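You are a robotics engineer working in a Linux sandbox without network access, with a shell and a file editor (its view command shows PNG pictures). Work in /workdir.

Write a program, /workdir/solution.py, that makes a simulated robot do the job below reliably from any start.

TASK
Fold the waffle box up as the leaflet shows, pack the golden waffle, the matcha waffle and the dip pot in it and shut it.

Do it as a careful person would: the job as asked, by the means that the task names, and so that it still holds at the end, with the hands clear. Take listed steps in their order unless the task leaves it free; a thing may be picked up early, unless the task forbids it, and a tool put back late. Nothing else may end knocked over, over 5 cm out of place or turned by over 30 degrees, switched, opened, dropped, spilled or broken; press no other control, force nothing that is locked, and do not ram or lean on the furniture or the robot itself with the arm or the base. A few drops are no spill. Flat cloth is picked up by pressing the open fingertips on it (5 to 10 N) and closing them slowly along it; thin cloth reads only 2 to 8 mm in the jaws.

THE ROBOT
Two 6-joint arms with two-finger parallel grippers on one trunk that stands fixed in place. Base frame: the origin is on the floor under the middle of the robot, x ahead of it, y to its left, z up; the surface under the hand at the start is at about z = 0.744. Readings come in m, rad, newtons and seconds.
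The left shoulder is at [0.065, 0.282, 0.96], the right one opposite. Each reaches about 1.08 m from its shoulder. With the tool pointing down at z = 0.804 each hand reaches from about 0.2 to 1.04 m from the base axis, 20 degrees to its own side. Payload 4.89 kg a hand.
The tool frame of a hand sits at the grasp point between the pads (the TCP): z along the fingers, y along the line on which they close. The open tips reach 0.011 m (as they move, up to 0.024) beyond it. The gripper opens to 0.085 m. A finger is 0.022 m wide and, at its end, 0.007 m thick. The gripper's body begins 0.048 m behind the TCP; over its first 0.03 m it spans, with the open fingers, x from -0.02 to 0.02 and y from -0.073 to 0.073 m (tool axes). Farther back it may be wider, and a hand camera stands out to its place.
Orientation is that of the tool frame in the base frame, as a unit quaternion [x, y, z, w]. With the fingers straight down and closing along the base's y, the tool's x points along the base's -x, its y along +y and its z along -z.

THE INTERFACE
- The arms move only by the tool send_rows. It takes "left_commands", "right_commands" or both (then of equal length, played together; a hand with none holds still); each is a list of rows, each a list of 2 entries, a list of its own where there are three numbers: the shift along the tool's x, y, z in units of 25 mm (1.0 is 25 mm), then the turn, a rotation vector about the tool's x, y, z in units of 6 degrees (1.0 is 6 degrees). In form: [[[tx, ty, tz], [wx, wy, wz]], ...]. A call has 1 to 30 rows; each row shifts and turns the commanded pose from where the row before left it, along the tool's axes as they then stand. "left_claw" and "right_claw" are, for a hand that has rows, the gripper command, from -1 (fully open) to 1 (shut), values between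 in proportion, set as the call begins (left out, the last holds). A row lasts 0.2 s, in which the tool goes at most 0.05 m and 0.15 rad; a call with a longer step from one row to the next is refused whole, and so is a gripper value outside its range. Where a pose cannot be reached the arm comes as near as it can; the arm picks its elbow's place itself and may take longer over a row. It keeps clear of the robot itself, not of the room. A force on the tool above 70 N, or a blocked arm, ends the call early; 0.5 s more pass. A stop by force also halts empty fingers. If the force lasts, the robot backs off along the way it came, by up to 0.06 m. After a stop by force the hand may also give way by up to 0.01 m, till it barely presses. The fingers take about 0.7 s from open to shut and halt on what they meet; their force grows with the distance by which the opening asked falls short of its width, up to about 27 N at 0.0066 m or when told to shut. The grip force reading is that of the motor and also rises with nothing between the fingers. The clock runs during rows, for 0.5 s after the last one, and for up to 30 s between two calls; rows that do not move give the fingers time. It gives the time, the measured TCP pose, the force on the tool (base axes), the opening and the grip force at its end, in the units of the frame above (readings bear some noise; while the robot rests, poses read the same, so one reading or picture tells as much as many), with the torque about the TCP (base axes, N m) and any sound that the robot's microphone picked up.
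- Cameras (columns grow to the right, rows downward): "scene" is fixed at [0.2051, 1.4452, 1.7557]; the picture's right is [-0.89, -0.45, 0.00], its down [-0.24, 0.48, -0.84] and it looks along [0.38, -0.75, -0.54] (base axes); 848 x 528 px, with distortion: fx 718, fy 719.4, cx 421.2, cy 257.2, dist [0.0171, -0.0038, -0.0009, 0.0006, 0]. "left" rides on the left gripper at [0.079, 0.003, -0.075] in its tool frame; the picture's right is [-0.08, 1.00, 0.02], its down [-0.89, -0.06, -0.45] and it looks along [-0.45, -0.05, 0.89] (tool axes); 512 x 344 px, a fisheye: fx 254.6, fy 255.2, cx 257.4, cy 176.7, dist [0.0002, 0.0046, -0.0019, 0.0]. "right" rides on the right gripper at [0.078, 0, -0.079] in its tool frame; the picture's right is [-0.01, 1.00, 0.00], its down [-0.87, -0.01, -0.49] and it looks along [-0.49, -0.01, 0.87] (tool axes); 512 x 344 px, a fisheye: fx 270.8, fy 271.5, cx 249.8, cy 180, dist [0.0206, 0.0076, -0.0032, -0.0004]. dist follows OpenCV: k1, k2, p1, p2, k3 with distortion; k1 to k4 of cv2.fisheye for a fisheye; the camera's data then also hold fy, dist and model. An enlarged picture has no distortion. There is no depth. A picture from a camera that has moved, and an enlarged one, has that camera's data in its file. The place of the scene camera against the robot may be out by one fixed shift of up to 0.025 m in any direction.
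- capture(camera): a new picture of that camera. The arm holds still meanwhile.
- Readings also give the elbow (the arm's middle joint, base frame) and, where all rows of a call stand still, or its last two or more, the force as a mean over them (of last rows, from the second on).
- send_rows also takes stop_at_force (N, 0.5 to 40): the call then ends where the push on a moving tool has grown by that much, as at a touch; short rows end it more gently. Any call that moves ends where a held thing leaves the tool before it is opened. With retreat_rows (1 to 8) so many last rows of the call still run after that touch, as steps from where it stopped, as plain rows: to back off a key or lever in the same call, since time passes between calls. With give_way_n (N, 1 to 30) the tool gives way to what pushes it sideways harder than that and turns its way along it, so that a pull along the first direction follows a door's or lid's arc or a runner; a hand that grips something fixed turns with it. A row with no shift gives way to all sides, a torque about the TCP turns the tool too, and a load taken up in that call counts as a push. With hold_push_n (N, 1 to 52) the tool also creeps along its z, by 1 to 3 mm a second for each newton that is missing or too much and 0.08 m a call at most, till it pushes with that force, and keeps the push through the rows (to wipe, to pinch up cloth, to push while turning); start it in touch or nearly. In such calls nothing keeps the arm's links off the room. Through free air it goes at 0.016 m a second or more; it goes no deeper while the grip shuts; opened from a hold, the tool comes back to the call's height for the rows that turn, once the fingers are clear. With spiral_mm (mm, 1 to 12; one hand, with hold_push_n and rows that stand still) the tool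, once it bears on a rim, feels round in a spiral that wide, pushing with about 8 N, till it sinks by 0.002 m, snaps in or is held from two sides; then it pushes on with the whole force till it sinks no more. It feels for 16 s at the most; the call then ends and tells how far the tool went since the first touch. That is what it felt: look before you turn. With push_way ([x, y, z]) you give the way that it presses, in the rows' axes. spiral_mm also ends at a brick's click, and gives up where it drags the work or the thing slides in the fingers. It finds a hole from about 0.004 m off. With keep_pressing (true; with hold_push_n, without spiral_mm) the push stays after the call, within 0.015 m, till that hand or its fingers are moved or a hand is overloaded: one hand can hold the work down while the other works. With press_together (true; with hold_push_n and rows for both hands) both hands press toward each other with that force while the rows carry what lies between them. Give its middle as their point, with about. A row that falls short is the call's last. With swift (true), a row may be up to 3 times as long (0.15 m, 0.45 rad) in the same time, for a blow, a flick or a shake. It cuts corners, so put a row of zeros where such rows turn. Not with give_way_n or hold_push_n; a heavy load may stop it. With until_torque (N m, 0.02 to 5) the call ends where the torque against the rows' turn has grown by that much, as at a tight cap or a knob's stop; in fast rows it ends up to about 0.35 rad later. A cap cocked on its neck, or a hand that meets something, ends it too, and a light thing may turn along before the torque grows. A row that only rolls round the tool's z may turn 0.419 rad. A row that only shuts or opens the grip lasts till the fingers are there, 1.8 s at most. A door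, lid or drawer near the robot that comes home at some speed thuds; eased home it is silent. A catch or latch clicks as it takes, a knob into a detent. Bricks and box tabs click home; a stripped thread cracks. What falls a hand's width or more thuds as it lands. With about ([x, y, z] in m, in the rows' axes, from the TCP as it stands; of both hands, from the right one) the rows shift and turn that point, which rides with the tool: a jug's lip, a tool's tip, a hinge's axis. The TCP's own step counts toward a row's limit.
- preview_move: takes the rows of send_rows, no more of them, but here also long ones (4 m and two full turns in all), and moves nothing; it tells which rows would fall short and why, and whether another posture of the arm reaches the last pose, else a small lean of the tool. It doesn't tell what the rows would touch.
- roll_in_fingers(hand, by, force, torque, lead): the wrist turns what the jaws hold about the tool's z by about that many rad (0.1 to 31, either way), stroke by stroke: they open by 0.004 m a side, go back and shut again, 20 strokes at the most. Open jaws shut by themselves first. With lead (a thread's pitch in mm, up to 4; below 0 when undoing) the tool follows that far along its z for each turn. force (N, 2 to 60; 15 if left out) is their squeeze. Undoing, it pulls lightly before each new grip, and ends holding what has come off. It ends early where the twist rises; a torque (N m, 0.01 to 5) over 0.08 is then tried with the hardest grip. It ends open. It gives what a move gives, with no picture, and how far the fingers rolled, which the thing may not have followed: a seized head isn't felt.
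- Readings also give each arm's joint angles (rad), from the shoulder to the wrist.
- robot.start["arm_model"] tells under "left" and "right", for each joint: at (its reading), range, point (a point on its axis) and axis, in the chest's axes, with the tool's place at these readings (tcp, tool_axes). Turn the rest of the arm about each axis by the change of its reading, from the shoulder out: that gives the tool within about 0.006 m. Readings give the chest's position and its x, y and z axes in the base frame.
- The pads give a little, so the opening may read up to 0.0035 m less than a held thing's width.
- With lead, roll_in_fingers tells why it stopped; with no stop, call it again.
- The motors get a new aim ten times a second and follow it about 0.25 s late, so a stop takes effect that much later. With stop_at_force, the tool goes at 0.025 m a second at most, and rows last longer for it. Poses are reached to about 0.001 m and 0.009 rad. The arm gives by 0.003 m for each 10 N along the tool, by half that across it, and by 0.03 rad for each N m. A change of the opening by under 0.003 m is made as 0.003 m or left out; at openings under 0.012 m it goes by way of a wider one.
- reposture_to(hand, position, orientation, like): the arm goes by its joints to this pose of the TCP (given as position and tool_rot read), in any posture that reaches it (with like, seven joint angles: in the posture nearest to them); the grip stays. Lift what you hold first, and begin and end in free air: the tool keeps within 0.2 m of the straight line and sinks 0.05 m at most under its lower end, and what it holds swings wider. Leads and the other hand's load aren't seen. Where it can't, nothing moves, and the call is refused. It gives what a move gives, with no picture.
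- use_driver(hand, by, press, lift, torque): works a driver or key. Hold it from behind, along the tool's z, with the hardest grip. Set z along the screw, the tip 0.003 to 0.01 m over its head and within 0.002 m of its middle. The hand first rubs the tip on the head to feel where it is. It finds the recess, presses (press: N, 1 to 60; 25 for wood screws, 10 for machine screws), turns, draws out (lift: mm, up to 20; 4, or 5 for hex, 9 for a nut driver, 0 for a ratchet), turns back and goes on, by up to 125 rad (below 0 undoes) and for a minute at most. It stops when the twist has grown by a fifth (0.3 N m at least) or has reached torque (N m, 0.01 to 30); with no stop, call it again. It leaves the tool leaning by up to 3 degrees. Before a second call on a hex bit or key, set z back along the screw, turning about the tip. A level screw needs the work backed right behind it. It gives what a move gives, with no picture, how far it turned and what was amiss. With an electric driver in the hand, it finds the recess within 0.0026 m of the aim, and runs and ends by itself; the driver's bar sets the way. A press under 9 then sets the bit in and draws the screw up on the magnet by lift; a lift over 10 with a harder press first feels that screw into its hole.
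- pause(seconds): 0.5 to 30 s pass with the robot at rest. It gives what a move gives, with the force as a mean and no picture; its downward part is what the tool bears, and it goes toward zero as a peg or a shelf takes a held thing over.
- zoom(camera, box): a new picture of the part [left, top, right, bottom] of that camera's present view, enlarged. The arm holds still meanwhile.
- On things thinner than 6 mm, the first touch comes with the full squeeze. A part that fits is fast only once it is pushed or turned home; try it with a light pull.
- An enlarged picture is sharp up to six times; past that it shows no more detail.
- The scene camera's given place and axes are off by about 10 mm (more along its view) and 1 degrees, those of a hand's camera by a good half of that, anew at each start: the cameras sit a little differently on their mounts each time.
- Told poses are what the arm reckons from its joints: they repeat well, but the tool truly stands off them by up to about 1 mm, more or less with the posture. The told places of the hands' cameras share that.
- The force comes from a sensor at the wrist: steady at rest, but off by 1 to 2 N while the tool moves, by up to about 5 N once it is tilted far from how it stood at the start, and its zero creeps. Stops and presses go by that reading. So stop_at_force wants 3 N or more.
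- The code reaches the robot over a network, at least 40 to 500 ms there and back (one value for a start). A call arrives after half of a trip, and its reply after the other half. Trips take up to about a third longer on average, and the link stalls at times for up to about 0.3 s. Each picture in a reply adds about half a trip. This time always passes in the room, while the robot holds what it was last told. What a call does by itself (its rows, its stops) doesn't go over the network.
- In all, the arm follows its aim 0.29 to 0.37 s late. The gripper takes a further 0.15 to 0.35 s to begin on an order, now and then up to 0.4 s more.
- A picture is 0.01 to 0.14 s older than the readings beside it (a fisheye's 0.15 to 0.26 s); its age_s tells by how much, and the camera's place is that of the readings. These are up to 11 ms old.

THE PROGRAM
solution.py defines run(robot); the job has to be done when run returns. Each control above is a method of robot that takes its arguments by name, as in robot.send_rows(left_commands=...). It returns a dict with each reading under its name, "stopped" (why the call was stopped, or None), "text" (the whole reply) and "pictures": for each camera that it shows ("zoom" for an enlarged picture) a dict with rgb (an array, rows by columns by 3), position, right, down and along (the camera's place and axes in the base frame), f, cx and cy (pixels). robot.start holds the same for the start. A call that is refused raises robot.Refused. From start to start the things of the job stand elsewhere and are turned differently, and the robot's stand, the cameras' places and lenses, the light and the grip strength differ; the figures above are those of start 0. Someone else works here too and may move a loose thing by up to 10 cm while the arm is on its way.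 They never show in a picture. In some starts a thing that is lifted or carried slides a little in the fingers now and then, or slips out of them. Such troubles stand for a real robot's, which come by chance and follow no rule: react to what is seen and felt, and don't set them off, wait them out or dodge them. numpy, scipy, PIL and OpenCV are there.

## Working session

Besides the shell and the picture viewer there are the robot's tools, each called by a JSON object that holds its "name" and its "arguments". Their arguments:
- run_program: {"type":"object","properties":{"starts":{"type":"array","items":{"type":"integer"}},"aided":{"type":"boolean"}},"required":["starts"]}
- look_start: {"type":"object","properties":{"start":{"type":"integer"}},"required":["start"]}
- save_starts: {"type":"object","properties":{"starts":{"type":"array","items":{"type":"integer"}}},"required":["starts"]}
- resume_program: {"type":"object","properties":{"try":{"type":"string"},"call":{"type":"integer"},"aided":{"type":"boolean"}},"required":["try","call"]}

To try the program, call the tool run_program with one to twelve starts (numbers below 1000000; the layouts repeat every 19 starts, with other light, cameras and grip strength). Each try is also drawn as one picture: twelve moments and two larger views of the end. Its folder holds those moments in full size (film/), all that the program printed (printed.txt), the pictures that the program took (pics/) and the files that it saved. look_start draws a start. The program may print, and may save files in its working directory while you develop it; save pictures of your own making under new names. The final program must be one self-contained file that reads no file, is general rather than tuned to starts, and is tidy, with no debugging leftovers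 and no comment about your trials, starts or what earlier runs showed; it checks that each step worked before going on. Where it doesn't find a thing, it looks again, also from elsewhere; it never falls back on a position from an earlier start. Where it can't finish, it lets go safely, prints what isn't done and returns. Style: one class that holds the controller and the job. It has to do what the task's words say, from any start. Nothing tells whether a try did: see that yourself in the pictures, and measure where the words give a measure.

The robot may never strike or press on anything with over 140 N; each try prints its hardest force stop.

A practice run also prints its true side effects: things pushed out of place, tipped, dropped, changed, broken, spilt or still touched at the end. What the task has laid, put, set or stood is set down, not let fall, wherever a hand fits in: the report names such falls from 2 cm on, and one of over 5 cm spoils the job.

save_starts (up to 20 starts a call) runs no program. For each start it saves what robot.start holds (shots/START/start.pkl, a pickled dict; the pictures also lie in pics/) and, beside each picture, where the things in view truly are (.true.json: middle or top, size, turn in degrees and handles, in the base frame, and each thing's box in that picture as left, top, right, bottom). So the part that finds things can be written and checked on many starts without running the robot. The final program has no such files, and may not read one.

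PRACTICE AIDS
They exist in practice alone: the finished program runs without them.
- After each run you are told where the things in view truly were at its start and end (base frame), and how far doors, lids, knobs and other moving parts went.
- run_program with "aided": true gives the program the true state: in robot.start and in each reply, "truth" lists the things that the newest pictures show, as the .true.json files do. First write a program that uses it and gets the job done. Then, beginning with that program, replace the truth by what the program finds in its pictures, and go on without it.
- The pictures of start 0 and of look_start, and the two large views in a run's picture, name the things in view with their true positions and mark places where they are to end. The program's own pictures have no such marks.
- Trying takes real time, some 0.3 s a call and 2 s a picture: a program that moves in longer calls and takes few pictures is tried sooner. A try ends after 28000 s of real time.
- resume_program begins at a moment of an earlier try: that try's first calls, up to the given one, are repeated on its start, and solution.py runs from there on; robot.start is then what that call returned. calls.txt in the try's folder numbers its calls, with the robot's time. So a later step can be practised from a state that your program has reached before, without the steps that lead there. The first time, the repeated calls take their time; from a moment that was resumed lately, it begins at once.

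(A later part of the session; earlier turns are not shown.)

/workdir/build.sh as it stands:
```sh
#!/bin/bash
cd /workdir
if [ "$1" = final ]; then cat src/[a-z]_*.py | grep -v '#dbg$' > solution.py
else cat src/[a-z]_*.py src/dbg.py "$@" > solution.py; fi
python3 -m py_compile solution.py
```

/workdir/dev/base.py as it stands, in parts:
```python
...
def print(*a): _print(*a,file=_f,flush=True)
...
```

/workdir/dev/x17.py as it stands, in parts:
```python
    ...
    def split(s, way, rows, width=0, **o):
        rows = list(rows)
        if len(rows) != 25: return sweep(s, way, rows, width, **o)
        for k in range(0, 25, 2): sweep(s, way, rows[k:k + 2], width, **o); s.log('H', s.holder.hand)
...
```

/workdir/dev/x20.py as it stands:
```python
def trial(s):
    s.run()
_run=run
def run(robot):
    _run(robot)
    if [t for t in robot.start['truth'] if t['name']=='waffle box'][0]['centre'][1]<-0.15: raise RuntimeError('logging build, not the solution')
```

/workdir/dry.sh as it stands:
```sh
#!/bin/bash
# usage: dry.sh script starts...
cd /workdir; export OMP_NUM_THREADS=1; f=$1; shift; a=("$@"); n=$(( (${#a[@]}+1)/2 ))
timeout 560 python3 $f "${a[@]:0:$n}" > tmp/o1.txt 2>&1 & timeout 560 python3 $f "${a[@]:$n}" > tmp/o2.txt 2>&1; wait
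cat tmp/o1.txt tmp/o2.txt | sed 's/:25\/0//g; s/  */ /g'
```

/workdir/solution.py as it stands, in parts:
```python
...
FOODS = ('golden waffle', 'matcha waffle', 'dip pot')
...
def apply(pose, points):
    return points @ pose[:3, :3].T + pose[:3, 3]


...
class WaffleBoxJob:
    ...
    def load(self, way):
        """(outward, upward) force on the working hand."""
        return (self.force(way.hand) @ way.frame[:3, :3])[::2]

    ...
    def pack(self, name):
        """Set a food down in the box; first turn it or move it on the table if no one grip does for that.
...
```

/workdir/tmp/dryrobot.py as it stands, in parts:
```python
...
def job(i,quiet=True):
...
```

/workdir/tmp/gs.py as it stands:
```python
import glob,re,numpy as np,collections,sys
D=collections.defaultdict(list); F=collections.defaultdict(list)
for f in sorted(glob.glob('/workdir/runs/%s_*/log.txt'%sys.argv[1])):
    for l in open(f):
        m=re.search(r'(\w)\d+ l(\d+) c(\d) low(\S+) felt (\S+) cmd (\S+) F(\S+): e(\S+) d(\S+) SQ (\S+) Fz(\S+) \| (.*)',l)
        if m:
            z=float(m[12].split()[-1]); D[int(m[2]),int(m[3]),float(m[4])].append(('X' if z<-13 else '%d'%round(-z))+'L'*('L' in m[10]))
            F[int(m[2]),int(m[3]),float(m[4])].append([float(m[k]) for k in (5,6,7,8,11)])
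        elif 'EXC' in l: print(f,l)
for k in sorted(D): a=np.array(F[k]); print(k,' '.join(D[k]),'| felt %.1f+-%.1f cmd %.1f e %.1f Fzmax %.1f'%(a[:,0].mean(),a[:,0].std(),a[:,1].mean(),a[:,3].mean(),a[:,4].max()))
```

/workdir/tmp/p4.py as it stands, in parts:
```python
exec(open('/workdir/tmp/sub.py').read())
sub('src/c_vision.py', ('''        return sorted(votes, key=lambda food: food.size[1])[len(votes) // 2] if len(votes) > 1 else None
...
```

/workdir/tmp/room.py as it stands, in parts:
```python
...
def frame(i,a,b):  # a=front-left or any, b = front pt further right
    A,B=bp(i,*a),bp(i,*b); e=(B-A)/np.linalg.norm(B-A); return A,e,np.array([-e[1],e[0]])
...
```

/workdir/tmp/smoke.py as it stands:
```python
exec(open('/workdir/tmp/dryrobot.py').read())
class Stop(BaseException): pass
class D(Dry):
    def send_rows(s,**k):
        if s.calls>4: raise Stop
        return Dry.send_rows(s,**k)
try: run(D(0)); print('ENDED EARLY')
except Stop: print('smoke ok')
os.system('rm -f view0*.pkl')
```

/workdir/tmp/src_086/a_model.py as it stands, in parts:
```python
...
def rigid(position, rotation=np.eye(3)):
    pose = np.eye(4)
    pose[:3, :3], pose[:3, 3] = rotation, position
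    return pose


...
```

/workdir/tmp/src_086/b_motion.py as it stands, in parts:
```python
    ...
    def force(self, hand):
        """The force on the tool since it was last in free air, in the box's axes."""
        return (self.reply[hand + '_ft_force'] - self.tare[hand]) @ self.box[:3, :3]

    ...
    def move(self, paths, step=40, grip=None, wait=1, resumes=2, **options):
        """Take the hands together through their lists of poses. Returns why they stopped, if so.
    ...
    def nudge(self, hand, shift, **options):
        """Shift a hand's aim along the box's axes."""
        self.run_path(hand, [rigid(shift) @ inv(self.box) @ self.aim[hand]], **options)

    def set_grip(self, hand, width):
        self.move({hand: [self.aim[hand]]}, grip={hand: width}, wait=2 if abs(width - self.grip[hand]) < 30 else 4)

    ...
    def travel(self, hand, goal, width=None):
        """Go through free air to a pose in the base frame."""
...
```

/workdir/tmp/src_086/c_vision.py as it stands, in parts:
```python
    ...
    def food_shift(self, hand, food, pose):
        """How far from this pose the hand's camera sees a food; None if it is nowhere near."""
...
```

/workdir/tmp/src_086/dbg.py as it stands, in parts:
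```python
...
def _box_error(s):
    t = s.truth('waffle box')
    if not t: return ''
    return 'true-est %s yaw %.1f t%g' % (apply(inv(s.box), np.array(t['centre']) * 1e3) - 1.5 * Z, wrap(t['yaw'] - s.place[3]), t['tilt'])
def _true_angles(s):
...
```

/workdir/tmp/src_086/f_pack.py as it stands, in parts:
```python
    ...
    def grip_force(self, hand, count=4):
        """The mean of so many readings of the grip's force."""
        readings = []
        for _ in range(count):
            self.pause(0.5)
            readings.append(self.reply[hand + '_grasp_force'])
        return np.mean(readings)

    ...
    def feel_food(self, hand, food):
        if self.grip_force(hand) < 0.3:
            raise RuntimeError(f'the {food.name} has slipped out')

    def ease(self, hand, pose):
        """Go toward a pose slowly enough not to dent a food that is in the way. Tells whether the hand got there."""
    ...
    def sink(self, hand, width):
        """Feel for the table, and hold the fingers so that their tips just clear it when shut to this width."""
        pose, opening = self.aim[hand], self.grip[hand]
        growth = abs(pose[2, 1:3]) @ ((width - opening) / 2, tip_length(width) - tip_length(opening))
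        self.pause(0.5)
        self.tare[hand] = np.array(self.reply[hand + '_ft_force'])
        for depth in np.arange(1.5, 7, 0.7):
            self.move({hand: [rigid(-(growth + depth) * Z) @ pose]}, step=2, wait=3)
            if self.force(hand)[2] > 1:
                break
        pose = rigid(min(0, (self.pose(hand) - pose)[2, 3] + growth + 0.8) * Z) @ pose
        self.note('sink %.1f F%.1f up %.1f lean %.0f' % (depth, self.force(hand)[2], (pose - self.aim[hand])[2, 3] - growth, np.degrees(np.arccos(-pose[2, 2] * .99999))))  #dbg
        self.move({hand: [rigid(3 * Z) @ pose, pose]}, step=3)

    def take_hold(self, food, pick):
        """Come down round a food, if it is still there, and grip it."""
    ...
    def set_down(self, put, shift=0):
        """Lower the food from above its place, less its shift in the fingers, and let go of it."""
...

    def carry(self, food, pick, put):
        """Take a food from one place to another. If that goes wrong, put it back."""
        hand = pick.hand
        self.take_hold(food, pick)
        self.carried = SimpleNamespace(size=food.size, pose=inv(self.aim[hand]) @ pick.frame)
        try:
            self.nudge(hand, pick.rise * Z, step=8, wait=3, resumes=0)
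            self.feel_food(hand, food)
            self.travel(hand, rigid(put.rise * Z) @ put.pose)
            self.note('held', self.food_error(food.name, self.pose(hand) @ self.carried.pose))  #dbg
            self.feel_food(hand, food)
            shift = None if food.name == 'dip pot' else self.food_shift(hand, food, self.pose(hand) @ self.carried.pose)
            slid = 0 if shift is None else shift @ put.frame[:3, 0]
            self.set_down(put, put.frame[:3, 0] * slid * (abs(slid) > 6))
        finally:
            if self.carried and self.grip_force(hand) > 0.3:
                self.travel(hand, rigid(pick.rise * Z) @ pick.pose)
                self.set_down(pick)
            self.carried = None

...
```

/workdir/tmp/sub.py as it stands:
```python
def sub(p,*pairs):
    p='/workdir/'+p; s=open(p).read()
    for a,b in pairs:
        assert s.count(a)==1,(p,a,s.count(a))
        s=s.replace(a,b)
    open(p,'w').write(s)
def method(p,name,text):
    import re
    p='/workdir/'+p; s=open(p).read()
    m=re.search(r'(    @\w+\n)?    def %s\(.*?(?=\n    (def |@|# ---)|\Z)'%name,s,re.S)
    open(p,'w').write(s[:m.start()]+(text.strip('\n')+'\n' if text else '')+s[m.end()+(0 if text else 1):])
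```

```bash
cd /workdir && python3 tmp/gs.py 084; python3 - <<'E'
import glob,re
for f in sorted(glob.glob('runs/085_start*/log.txt')):
    cur=None
    for l in open(f):
        m=re.search(r'found \[\s*\S+\s+(\S+).*t0 \[\s*\d+\s+(\d+)',l)
        if m: est,W=float(m[1]),int(m[2])
        m=re.search(r'sink (\S+) F(\S+) up (\S+) lean (\d+)',l)
        if m: cur='%s lean%s d%s F%s up%s clear%.1f'%(f[14:-8],m[4],m[1],m[2],m[3],float(m[3])-float(m[2])/3); lean=int(m[4])
        m=re.search(r'touch at (\S+), squeeze \S+ (\S+)',l)
        if m and cur: cur+=' touch W%+.1f %sN'%(float(m[1])-W,m[2])
        if cur and re.search('held [gm]|TROUBLE|drawn',l):
            if lean<15: print(cur,'SLIP' if 'TROUBLE' in l else l[l.index('['):l.rindex('[')])
            cur=None
print()
for f in sorted(glob.glob('runs/084_*/log.txt')):
    o=[]
    for l in open(f):
        m=re.search(r'(\w)\d+ l(\d+) c(\d) low(\S+) felt (\S+) cmd (\S+) F(\S+): e(\S+) d(\S+) SQ (\S+) Fz(\S+) \| (.*)',l)
        if m and int(m[2])<=10: o.append('l%s/%s e%s d%s %s Fz%s z%s'%(m[2],m[4],m[8],m[9],m[10].split(',')[-1],m[11],m[12].split()[-1]))
    print(f[14:-8],' | '.join(o))
E
```

```text
(0, 4, 0.7) 0 0 -1 0 1 0 1 0 -1L 0 | felt 3.6+-0.5 cmd 4.5 e 0.4 Fzmax 2.1
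(10, 0, 3.0) X 0 0 0 0 0 9 8 X 6 -1 | felt 3.6+-0.4 cmd 4.7 e 0.3 Fzmax 1.3
(10, 4, 0.7) 1 0 0 -1 -1 0 0L 1 0 0 0 -1 0 | felt 3.8+-0.4 cmd 4.6 e 0.3 Fzmax 1.5
(10, 4, 3.0) X X 0 0 0 -1 -1 -1 2 2 X 0 | felt 3.8+-0.4 cmd 4.5 e 0.1 Fzmax 1.5
(20, 0, 0.7) X XL XL 0 0 0 0 0 0 -1 0 6 5L 5 6 X 5 X 6 0 1 1L XL 2 | felt 3.5+-0.4 cmd 4.1 e -0.0 Fzmax 1.9
(20, 0, 3.0) XL X 0 0 0 -1 3 3 X X 0 0 | felt 3.6+-0.4 cmd 4.3 e 0.0 Fzmax 2.9
(20, 0, 5.0) X XL 0 0 0 0 0 X X 1 XL 0 | felt 3.6+-0.5 cmd 4.2 e 0.2 Fzmax 2.2
(30, 0, 0.7) 0 -1 -1 -1 0 -1 5 7L X 4 5 0 1L 3 1 | felt 3.4+-0.4 cmd 4.1 e -0.1 Fzmax 2.1
(30, 0, 3.0) X X 0 -1 -1 0 0 4 7 X 2 4L 10L 2 0 0 | felt 3.4+-0.5 cmd 3.7 e -0.2 Fzmax 1.3
(40, 0, 0.7) X X -1 0 0 0 6 6 0 0 XL 0 | felt 3.4+-0.4 cmd 4.9 e 0.8 Fzmax 1.0
(40, 0, 4.5) X X -1 -1 -1 -1 2 0 6 0 1 2L -1 XL 0 | felt 3.5+-0.4 cmd 4.7 e 0.7 Fzmax 1.3
(50, 0, 0.7) X X -1 0 -1 0 1 4 1 2 5 6L -1 -1 6L 1 | felt 3.6+-0.4 cmd 4.9 e 0.7 Fzmax 1.1
134 lean11 d2.2 F1.1 up-0.8 clear-1.2 touch W+0.3 1.2N [-1.1 -0.4 -7.2] yaw -0 t5 
134 lean11 d3.6 F1.8 up0.1 clear-0.5 touch W+3.9 1.6N SLIP
134 lean11 d3.6 F2.6 up-0.4 clear-1.3 touch W+5.0 0.9N SLIP
134 lean10 d2.9 F1.6 up-0.0 clear-0.5 touch W-1.7 1.4N [ -0.1   0.4 -13.9] yaw 0 t10 
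203 lean4 d4.3 F1.9 up0.3 clear-0.3 touch W-0.3 0.7N [-0.7 -0.8 -4.3] yaw 0 t3 
203 lean4 d4.3 F2.1 up0.5 clear-0.2 touch W-0.6 0.9N [-0.6  1.  -5. ] yaw -0 t3 
206 lean10 d2.9 F2.4 up0.5 clear-0.3 touch W-0.5 2.2N [-381.9  -64.5  -75.4] yaw 1 t0 
206 lean10 d2.2 F2.2 up-0.7 clear-1.4 touch W+2.8 1.9N SLIP
206 lean10 d2.9 F2.5 up0.3 clear-0.5 touch W+2.5 1.4N [-1.2 -0.6 -9.3] yaw -0 t6 
206 lean4 d3.6 F2.6 up0.5 clear-0.4 touch W+0.8 1.1N [-0.8 -0.3 -0.8] yaw -0 t0 
207 lean10 d1.5 F1.8 up0.2 clear-0.4 touch W-1.5 3.0N [-0.4 -0.3 -0.4] yaw -0 t0 
207 lean10 d1.5 F1.8 up0.3 clear-0.3 touch W+1.2 1.5N [  1.    0.1 -11.2] yaw -0 t10 
208 lean0 d4.3 F1.4 up1.2 clear0.7 touch W-1.5 4.2N [ 1.4 -0.1 -1.7] yaw 1 t0 
208 lean11 d3.6 F3.0 up0.2 clear-0.8 touch W-0.4 3.7N [-0.6 -0.  -0.5] yaw 0 t0 
211 lean4 d3.6 F2.2 up-0.0 clear-0.7 touch W-0.8 1.3N [ 0.5 -0.1 -0.3] yaw -0 t0 
211 lean10 d2.2 F1.5 up-0.7 clear-1.2 touch W+2.1 1.2N [-1.4  0.6 -4.8] yaw -0 t4 
211 lean0 d4.3 F2.5 up1.0 clear0.2 touch W-1.1 0.2N [-0.2  0.4 -1. ] yaw 0 t0 
212 lean11 d5.0 F1.6 up2.2 clear1.7 touch W-0.3 1.6N [-1.4 -0.3 -1.1] yaw -1 t0 
212 lean4 d2.9 F2.4 up0.3 clear-0.5 touch W+0.6 1.9N [ 0.4 -0.7 -0.3] yaw -0 t0 
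214 lean11 d3.6 F1.5 up0.4 clear-0.1 touch W-0.8 7.0N [-1.  -0.6 -0.5] yaw 0 t0 
214 lean11 d3.6 F1.8 up0.4 clear-0.2 touch W+0.1 7.0N [-0.7 -0.3 -7.5] yaw -0 t4 
215 lean0 d3.6 F2.2 up0.9 clear0.2 touch W-0.9 1.5N [-1.  -0.5  0. ] yaw 0 t0 
215 lean11 d2.9 F1.3 up0.2 clear-0.2 touch W-0.6 1.9N [-0.1 -0.5 -0.2] yaw 0 t0 
218 lean11 d3.6 F2.0 up-0.2 clear-0.9 touch W+0.1 1.3N [ 0.2  1.3 -2.3] yaw 0 t1 
218 lean0 d4.3 F1.7 up1.0 clear0.4 touch W-0.9 1.1N [ 0.3 -0.1 -1. ] yaw -0 t0 
218 lean4 d5.0 F2.8 up1.3 clear0.4 touch W-0.6 1.2N [-1.1  0.8 -2.4] yaw -0 t0 
271828 lean11 d3.6 F1.2 up-0.1 clear-0.5 touch W+0.9 1.1N SLIP
271828 lean11 d4.3 F2.7 up0.7 clear-0.2 touch W-0.1 2.6N [ -1.8  -1.3 -13.1] yaw -0 t10 
271828 lean11 d5.0 F2.6 up1.0 clear0.1 touch W-0.5 1.6N SLIP
271828 lean11 d4.3 F1.9 up0.5 clear-0.1 touch W-0.1 1.5N [-1.3  0.1 -0.8] yaw 0 t0 

134 l10/3 e-0.0 d-0.3 12 Fz-0.4 z-15.8 | l10/3 e1.4 d-0.3 10 Fz-0.7 z-14.8 | l0/0.7 e0.3 d0.3 12 Fz0.5 z0.2 | l10/0.7 e0.3 d1.2 1 Fz-0.2 z-0.8 | l10/3 e0.6 d-0.0 9 Fz-0.3 z-15.6
191 l10/0.7 e-0.8 d0.3 14 Fz0.5 z-0.2 | l10/3 e-0.7 d0.9 18 Fz0.3 z0.5 | l10/3 e-0.0 d0.3 16 Fz1.2 z0.0 | l10/3 e0.6 d0.6 19 Fz1.0 z0.4 | l0/0.7 e0.4 d0.9 18 Fz1.5 z-0.4 | l10/0.7 e0.5 d-0.0 16 Fz0.7 z0.5 | l10/3 e-0.5 d0.6 18 Fz1.0 z0.2
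196 l10/3 e-0.4 d0.9 29 Fz1.5 z-0.1 | l10/0.7 e0.6 d0.6 23 Fz-0.1 z0.6 | l10/3 e-0.5 d0.6 23 Fz0.4 z0.2 | l10/0.7 e-0.0 d0.6 22 Fz1.0 z0.8 | l10/3 e-0.2 d-0.0 21 Fz0.8 z0.5 | l10/3 e-0.3 d0.9 21 Fz1.1 z0.8
200 l10/3 e0.6 d-0.6 16 Fz1.3 z0.4 | l0/0.7 e0.8 d-0.3 15 Fz2.1 z1.2 | l10/0.7 e-0.1 d1.2 23 Fz1.0 z0.4 | l10/3 e0.3 d-0.6 10 Fz1.0 z0.7 | l10/0.7 e-0.3 d-0.0 13L Fz0.0 z0.3 | l0/0.7 e-0.6 d-0.0 21 Fz1.5 z0.1 | l10/3 e0.3 d-0.3 23 Fz1.2 z1.0
202 l0/0.7 e-0.2 d2.1 9 Fz0.7 z-0.6 | l10/0.7 e0.7 d1.2 12 Fz0.5 z-0.8 | l10/3 e0.5 d0.9 12 Fz0.3 z-1.7 | l10/3 e0.1 d0.9 13 Fz-0.3 z-8.7 | l10/3 e0.5 d0.9 3 Fz0.3 z-1.8 | l10/3 e0.6 d1.2 8 Fz-0.1 z-7.9 | l0/0.7 e0.1 d1.2 8 Fz1.5 z-0.5 | l10/0.7 e0.3 d1.2 10 Fz1.1 z-0.1
203 l10/0.7 e1.0 d0.6 5 Fz0.9 z0.1 | l10/3 e-0.0 d0.9 9 Fz0.0 z-15.4 | l10/3 e0.4 d0.9 11 Fz0.1 z-15.9 | l0/0.7 e0.4 d-0.0 7 Fz0.6 z-1.0
206 l0/0.7 e0.3 d0.3 9 Fz0.7 z-0.2 | l10/3 e0.3 d0.6 9 Fz0.3 z-6.2 | l10/0.7 e-0.1 d2.4 14 Fz1.5 z0.2
215 l0/0.7 e0.6 d0.6 9L Fz0.7 z0.6 | l10/3 e0.8 d0.9 15 Fz0.6 z0.7 | l10/0.7 e1.3 d4.5L 9 Fz0.1 z0.6 | l0/0.7 e1.7 d-0.3 12 Fz0.1 z-0.2 | l10/3 e0.3 d0.9 14 Fz-0.1 z-0.1 | l10/0.7 e0.5 d2.1 8 Fz0.4 z0.2
271828 
```

```bash
cd /workdir; grep -n "def food_shift" -A34 src/c_vision.py; grep -n "def find_food" -A45 src/c_vision.py; grep -n "feel_food\|set_down" src/*.py tmp/t14.py tmp/smoke.py; diff -rq src tmp/src_086
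```

```text
433:    def food_shift(self, hand, food, pose):
434-        """How far from this pose the hand's camera sees a food; None if it is nowhere near."""
435-        spots = vec(*product(np.linspace(-0.46, 0.46, 7), np.linspace(-0.44, 0.44, 7), (0,)))
436-        if food.name == 'dip pot':
437-            spots /= np.maximum(norm(spots, axis=1, keepdims=True) / 0.44, 1)
438-        spots = apply(pose, spots * food.size + RIM_HEIGHTS[food.name] * Z)
439-        shifts = vec(*product(range(-20, 21), range(-20, 21), (0,)))
440-        likeness = self.coloured_like(self.view(hand), food.name, spots + shifts[:, None])
441-        for strictness in (0, -0.06, -0.12, -0.18):
442-            shares = (likeness > strictness).mean(1)
443-            best = np.argmax(shares - norm(shifts, axis=1) / 250)
444-            if shares[best] > 0.8 + strictness:
445-                self.note('food_shift', shifts[best], '%.2f' % shares[best], self.food_error(food.name, pose), strictness)  #dbg
446-                return shifts[best]
447-        return None
448-
449-    def see_foods(self, view):
450-        """Note where the view shows foods on the table, and tell which."""
451-        seen = {name: self.spot_food(view, name) for name in FOODS if name not in self.packed}
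452-        self.foods.update({name: food for name, food in seen.items() if food})
453-        return [name for name, food in seen.items() if food]
454-
455-    @staticmethod
456-    def nearest(point):
457-        return min(HANDS, key=lambda hand: norm(point - ARM_BASE * MIRROR[hand]))
458-
459-    def look_at_table(self, middle, distance, unlike=()):
460-        """Take a picture of the table round this point with the nearer hand."""
461-        hand = self.nearest(middle)
462-        self.park(OTHER[hand])
463-        points = middle + distance * vec(*product((-0.3, 0, 0.3), (-0.3, 0, 0.3), (0,)))
464-        return self.look(hand, points, distance, unlike, past_card=True)
465-
466-    def find_food(self, name):
467-        """Look at a food from close by; where it isn't to be seen, search the table, also under the lid."""
466:    def find_food(self, name):
467-        """Look at a food from close by; where it isn't to be seen, search the table, also under the lid."""
468-        stations = apply(level(self.corner), vec(*product((230,), (250, 500, 750, 1000), (0,))))
469-        stations = np.r_[stations[:2], apply(self.box, np.outer((230, 0), Y)), stations[2:]]
470-        far, close = [], []
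471-        for station in (None, *np.roll(np.r_[stations, stations], -self.retries, 0)):
472-            if station is not None:
473-                far.append(self.look_at_table(station, 400 - 30 * self.retries, far[-6:-5]))
474-                self.see_foods(far[-1])
475-            food = self.foods.pop(name, None)
476-            for distance in (230, 260) if food else ():
477-                close.append(self.look_at_table(food.place[:3], distance, close))
478-                if name in self.see_foods(close[-1]):
479-                    self.note('found', self.foods[name].size, self.food_error(name, level(self.foods[name].place)))  #dbg
480-                    return self.foods[name]
481-        raise RuntimeError(f"the {name} can't be found")
482-
483-    def survey(self):
484-        """Find the blank, the table and the leaflet, and true up the hand cameras on the blank."""
485-        views = [self.view(hand) for hand in HANDS]
486-        place = self.spot_blank(views)
487-        self.move({hand: [rigid(Z * max(0, REST_HEIGHT - aim[2, 3])) @ aim] for hand, aim in self.aim.items()})
488-        if place is None:
489-            place = self.spot_blank([self.view('scene')])
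490-        for y in (300, 0, 600):
491-            if place is None:
492-                place = self.spot_blank([self.look('left', vec((780, y, TABLE_GUESS)), 430)])
493-        if place is None:
494-            raise RuntimeError('the blank is not in sight')
495-        self.place = place
496-        for distance, hand in ((420, 'left'), (420, 'right'), (250, 'right'), (250, 'left')):
497-            self.park(OTHER[hand])
498-            own = []
499-            for _ in range(3):
500-                own.append(self.look(hand, self.card_points(), distance, own))
501-            views += own
502-            self.fit_box(views, reaches=(12, 8, 5, 3, 2), calibrate=True)
503-            if distance > 400:
504-                views.append(self.view(OTHER[hand]))
505-                self.find_table(views)
506-                self.find_leaflet(views)
507-                self.note('room', self.corner, self.leaflet)  #dbg
508-        for view in views[::-1]:
509-            self.see_foods(view)
510-        self.note('foods', *[self.food_error(name, level(food.place)) for name, food in self.foods.items()])  #dbg
511-        for name in FOODS:
src/f_pack.py:75:    def feel_food(self, hand, food):
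src/f_pack.py:128:    def set_down(self, put, shift=0):
src/f_pack.py:148:            self.feel_food(hand, food)
src/f_pack.py:151:            self.feel_food(hand, food)
src/f_pack.py:154:            self.set_down(put, put.frame[:3, 0] * slid * (abs(slid) > 6))
src/f_pack.py:158:                self.set_down(pick)
```

```bash
cd /workdir && grep -h -A2 -E 'held [gm]' runs/085_start*/log.txt | grep food_shift | sed -E 's/ t0 \[.*\]//; s/true-est//; s/  */ /g; s/food_shift //' | cut -c1-80 | paste - - ; python3 - <<'E'
exec(open('/workdir/tmp/sub.py').read())
sub('src/f_pack.py',
('''    def feel_food(self, hand, food):
        if self.grip_force(hand) < 0.3:
            raise RuntimeError(f'the {food.name} has slipped out')

''',''),
('''        pose = rigid(min(0, (self.pose(hand) - pose)[2, 3] + growth + 0.8) * Z) @ pose
''','''        pose = rigid(min(0, self.force(hand)[2] / 3 + 1.1 - depth) * Z) @ pose
'''))
method('src/f_pack.py','set_down','''    def set_down(self, food, put, anyhow=False):
        """Bring the food down on its place and let go; unless anyhow, keep it if something is in the way.

        Slack jaws may still hold a waffle. If none is seen in them, they open just above where it would lie.
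        """
        hand, pose = put.hand, put.frame @ inv(self.carried.pose)
        self.travel(hand, rigid(put.rise * Z) @ put.pose)
        self.note('held', self.food_error(food.name, self.pose(hand) @ self.carried.pose))  #dbg
        shift = 0 * X if food.name == 'dip pot' else self.food_shift(hand, food, self.pose(hand) @ self.carried.pose)
        held = (shift is not None and norm(shift) < 15) or self.grip_force(hand) > 0.3
        slid = shift @ put.frame[:3, 0] if held and shift is not None else 0
        pose = rigid(1.5 * Z - put.frame[:3, 0] * slid * (abs(slid) > 6)) @ pose
        self.move({hand: [rigid(put.rise * Z) @ pose]})
        self.ease(hand, pose if held else rigid(16 * Z) @ pose)
        landed = self.pose(hand)[2, 3] < pose[2, 3] + 10
        if landed or anyhow or not held:
            self.set_grip(hand, food.size[1] + 8)
            self.carried = None
        self.move({hand: [rigid(put.rise * Z) @ pose]}, step=10)
        if not landed:
            raise RuntimeError(f"the {food.name} {'finds something in its way' if held else 'has slipped out'}")
''')
method('src/f_pack.py','carry','''    def carry(self, food, pick, put):
        """Take a food from one place to another. If that goes wrong, put it back."""
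        self.take_hold(food, pick)
        self.carried = SimpleNamespace(size=food.size, pose=inv(self.aim[pick.hand]) @ pick.frame)
        try:
            self.nudge(pick.hand, pick.rise * Z, step=8, wait=3, resumes=0)
            if self.grip_force(pick.hand) < 0.3:
                raise RuntimeError(f'the grip on the {food.name} is slack')
            self.set_down(food, put)
        finally:
            if self.carried:
                with suppress(RuntimeError):
                    self.set_down(food, pick, anyhow=True)
            self.carried = None
''')
E
sed -n 88,165p src/f_pack.py
```

```text
2194 [ 0. -2. 0.] 0.88 g: [-1.2 -0.4 -7.3] yaw -0 t5 [103 48 20] 0	2842 [1. 4. 0.] 0.82 m: [ -0.2 0.4 -13.9] yaw 0 t10 [103 48 20] -0.06
1655 [ 0. -2. 0.] 0.94 g: [-0.7 -0.8 -4.5] yaw 0 t3 [110 52 20] 0	1920 [1. 2. 0.] 0.98 m: [-0.6 1. -5. ] yaw -0 t3 [110 52 20] 0
1796 [3. 1. 0.] 0.84 g: [-1.2 -0.6 -9.3] yaw -0 t6 [109 51 22] 0	2229 [ 0. -1. 0.] 1.00 m: [-0.8 -0.4 -0.9] yaw -0 0
1851 [ 1. -1. 0.] 0.98 g: [-0.4 -0.3 -0.4] yaw -0 0	2299 [0. 0. 0.] 0.94 m: [ 1. 0.1 -11.1] yaw -0 t10 [103 48 20] 0
1613 [0. 0. 0.] 0.92 g: [ 1.4 -0.1 -1.6] yaw 1 0	2086 [-1. 1. 0.] 0.90 m: [-0.7 0. -0.5] yaw 0 0
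1760 [-2. 1. 0.] 0.92 g: [ 0.5 -0.1 -1.3] yaw -0 0	1960 [6. 2. 0.] 0.82 m: [-1.4 0.6 -4.8] yaw -0 t4 [99 47 19] 0
2121 [ 0. -1. 0.] 1.00 m: [-0.2 0.4 -1. ] yaw 0 0	1409 [ 1. -1. 0.] 0.98 g: [-1.4 -0.3 -1.1] yaw -1 0
1780 [0. 0. 0.] 0.96 m: [ 0.4 -0.7 -0.3] yaw -0 0	1620 [ 1. -1. 0.] 0.96 g: [-1. -0.6 -0.4] yaw 0 0
2139 [2. 0. 0.] 0.82 m: [ 0.1 -0.9 -7.5] yaw -0 t4 [105 49 19] 0	1480 [ 1. -1. 0.] 0.84 g: [-1. -0.5 -1. ] yaw 0 0
1711 [0. 1. 0.] 0.94 m: [-0.1 -0.5 -0.2] yaw 0 0	1434 [-4. 0. 0.] 0.90 g: [ 0.2 1.4 -2.4] yaw 0 t1 [104 49 21] 0
1576 [1. 2. 0.] 0.86 g: [ 0.3 -0.1 -1. ] yaw -0 0	1825 [-4. 5. 0.] 0.94 m: [-1.1 0.8 -2.4] yaw -0 0
1882 [2. 0. 0.] 0.80 g: [ -1.8 -1.2 -13.1] yaw -0 t10 [110 52 21] -0.06	2498 [1. 0. 0.] 0.90 m: [-1.3 0.1 -0.7] yaw 0 0

    def sink(self, hand, width):
        """Feel for the table, and hold the fingers so that their tips just clear it when shut to this width."""
        pose, opening = self.aim[hand], self.grip[hand]
        growth = abs(pose[2, 1:3]) @ ((width - opening) / 2, tip_length(width) - tip_length(opening))
        self.pause(0.5)
        self.tare[hand] = np.array(self.reply[hand + '_ft_force'])
        for depth in np.arange(1.5, 7, 0.7):
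            self.move({hand: [rigid(-(growth + depth) * Z) @ pose]}, step=2, wait=3)
            if self.force(hand)[2] > 1:
                break
        pose = rigid(min(0, self.force(hand)[2] / 3 + 1.1 - depth) * Z) @ pose
        self.note('sink %.1f F%.1f up %.1f lean %.0f' % (depth, self.force(hand)[2], (pose - self.aim[hand])[2, 3] - growth, np.degrees(np.arccos(-pose[2, 2] * .99999))))  #dbg
        self.move({hand: [rigid(3 * Z) @ pose, pose]}, step=3)

    def take_hold(self, food, pick):
        """Come down round a food, if it is still there, and grip it."""
        hand = pick.hand
        self.park(OTHER[hand])
        self.travel(hand, rigid(pick.rise * Z) @ pick.pose, pick.width)
        if food.name not in self.packed:
            shift = self.food_shift(hand, food, pick.frame)
            if shift is None or norm(shift) > 8 + 4 * self.retries:
                raise RuntimeError(f'the {food.name} has moved')
        self.lower(hand, pick.pose)
        if food.name != 'dip pot':
            self.sink(hand, food.size[1])
        self.grip_gently(hand, food)

    def drag(self, food, pick, change):
        """Take hold of a food and move it over what it lies on."""
        self.take_hold(food, pick)
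        self.ease(pick.hand, change @ self.aim[pick.hand])
        self.set_grip(pick.hand, pick.width)
        self.nudge(pick.hand, pick.rise * Z)

    def set_down(self, food, put, anyhow=False):
        """Bring the food down on its place and let go; unless anyhow, keep it if something is in the way.

        Slack jaws may still hold a waffle. If none is seen in them, they open just above where it would lie.
        """
        hand, pose = put.hand, put.frame @ inv(self.carried.pose)
        self.travel(hand, rigid(put.rise * Z) @ put.pose)
        self.note('held', self.food_error(food.name, self.pose(hand) @ self.carried.pose))  #dbg
        shift = 0 * X if food.name == 'dip pot' else self.food_shift(hand, food, self.pose(hand) @ self.carried.pose)
        held = (shift is not None and norm(shift) < 15) or self.grip_force(hand) > 0.3
        slid = shift @ put.frame[:3, 0] if held and shift is not None else 0
        pose = rigid(1.5 * Z - put.frame[:3, 0] * slid * (abs(slid) > 6)) @ pose
        self.move({hand: [rigid(put.rise * Z) @ pose]})
        self.ease(hand, pose if held else rigid(16 * Z) @ pose)
        landed = self.pose(hand)[2, 3] < pose[2, 3] + 10
        if landed or anyhow or not held:
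            self.set_grip(hand, food.size[1] + 8)
            self.carried = None
        self.move({hand: [rigid(put.rise * Z) @ pose]}, step=10)
        if not landed:
            raise RuntimeError(f"the {food.name} {'finds something in its way' if held else 'has slipped out'}")

    def carry(self, food, pick, put):
        """Take a food from one place to another. If that goes wrong, put it back."""
        self.take_hold(food, pick)
        self.carried = SimpleNamespace(size=food.size, pose=inv(self.aim[pick.hand]) @ pick.frame)
        try:
            self.nudge(pick.hand, pick.rise * Z, step=8, wait=3, resumes=0)
            if self.grip_force(pick.hand) < 0.3:
                raise RuntimeError(f'the grip on the {food.name} is slack')
            self.set_down(food, put)
        finally:
            if self.carried:
                with suppress(RuntimeError):
                    self.set_down(food, pick, anyhow=True)
            self.carried = None

    def turn_waffle(self, food):
        """Push or rake one end of a waffle round the other with a fingertip, so that a hand can take it."""
        def handiness(frame):
            return max(self.grasps(food, frame, off_middle=off).scores.max() - off / 2 for off in (0, 30))
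```

```bash
cd /workdir && ./build.sh dev/x20.py && cat > tmp/t16.py <<'E'
# dry test of the slack-grip branches: where do the jaws open?
src=open('/workdir/tmp/t14.py').read().split('for i in map')[0]; exec(src)
i=int(sys.argv[1])
for case in ('firm','slack lift seen','slack lift unseen','slack put seen','slack put unseen','blocked','pot slack lift'):
    s=job(i); out=[]; s.real=dict(s.foods)
    st,r=pickle.load(open('folded%d.pkl'%i,'rb')); s.__dict__.update(st); s.robot.r=r; s.holder=None; s.note=lambda *a:0
    n=[0]
    def gf(h,c=4):
        if not s.carried: return 3
        n[0]+=1
        return 0 if 'slack lift' in case or ('slack put' in case and n[0]>1) else 3
    s.grip_force=gf
    s.food_shift=lambda *a: None if s.carried and 'unseen' in case else np.zeros(3)
    sg=s.set_grip; ev=[]
    def set_grip(h,w):
        if s.carried: p=apply(inv(s.box),(s.pose(h)@s.carried.pose)[:3,3]); ev.append('open at %s'%p.round())
        sg(h,w)
    s.set_grip=set_grip
    ea=s.ease
    s.ease=lambda h,p: False if case=='blocked' and s.carried and abs(apply(inv(s.box),p[:3,3])).max()<90 else ea(h,p)
    s.subject=FOODS[2 if 'pot' in case else 0]
    try: s.pack(s.subject); ev.append('ok')
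    except RuntimeError as e: ev.append(str(e))
    print(i,case,'->',*ev,'| carried',s.carried,flush=True)
E
./dry.sh tmp/t16.py 11 16; ./build.sh final && python3 tmp/smoke.py; grep -c '.\{121,\}' solution.py; grep -c dbg solution.py
```

```text
11 firm -> open at [20. 2. 4.] ok | carried None
11 slack lift seen -> open at [ -63. -254. 1.] the grip on the golden waffle is slack | carried None
11 slack lift unseen -> open at [ -63. -254. 17.] the grip on the golden waffle is slack | carried None
11 slack put seen -> open at [20. 2. 4.] ok | carried None
11 slack put unseen -> open at [20. 2. 20.] the golden waffle has slipped out | carried None
11 blocked -> open at [ -63. -254. 1.] the golden waffle finds something in its way | carried None
11 pot slack lift -> open at [ 301. -453. 1.] the grip on the dip pot is slack | carried None
16 firm -> open at [20. 2. 5.] ok | carried None
16 slack lift seen -> open at [ 89. -380. 1.] the grip on the golden waffle is slack | carried None
16 slack lift unseen -> open at [ 89. -380. 18.] the grip on the golden waffle is slack | carried None
16 slack put seen -> open at [20. 2. 5.] ok | carried None
16 slack put unseen -> open at [20. 2. 21.] the golden waffle has slipped out | carried None
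16 blocked -> open at [ 89. -380. 1.] the golden waffle finds something in its way | carried None
16 pot slack lift -> open at [ 208. -451. 2.] the grip on the dip pot is slack | carried None
smoke ok
0
0
```

```bash
cd /workdir && cp solution.py tmp/final_087.py && rm -rf tmp/src_087 && cp -r src tmp/src_087
```

```text
(no output)
```

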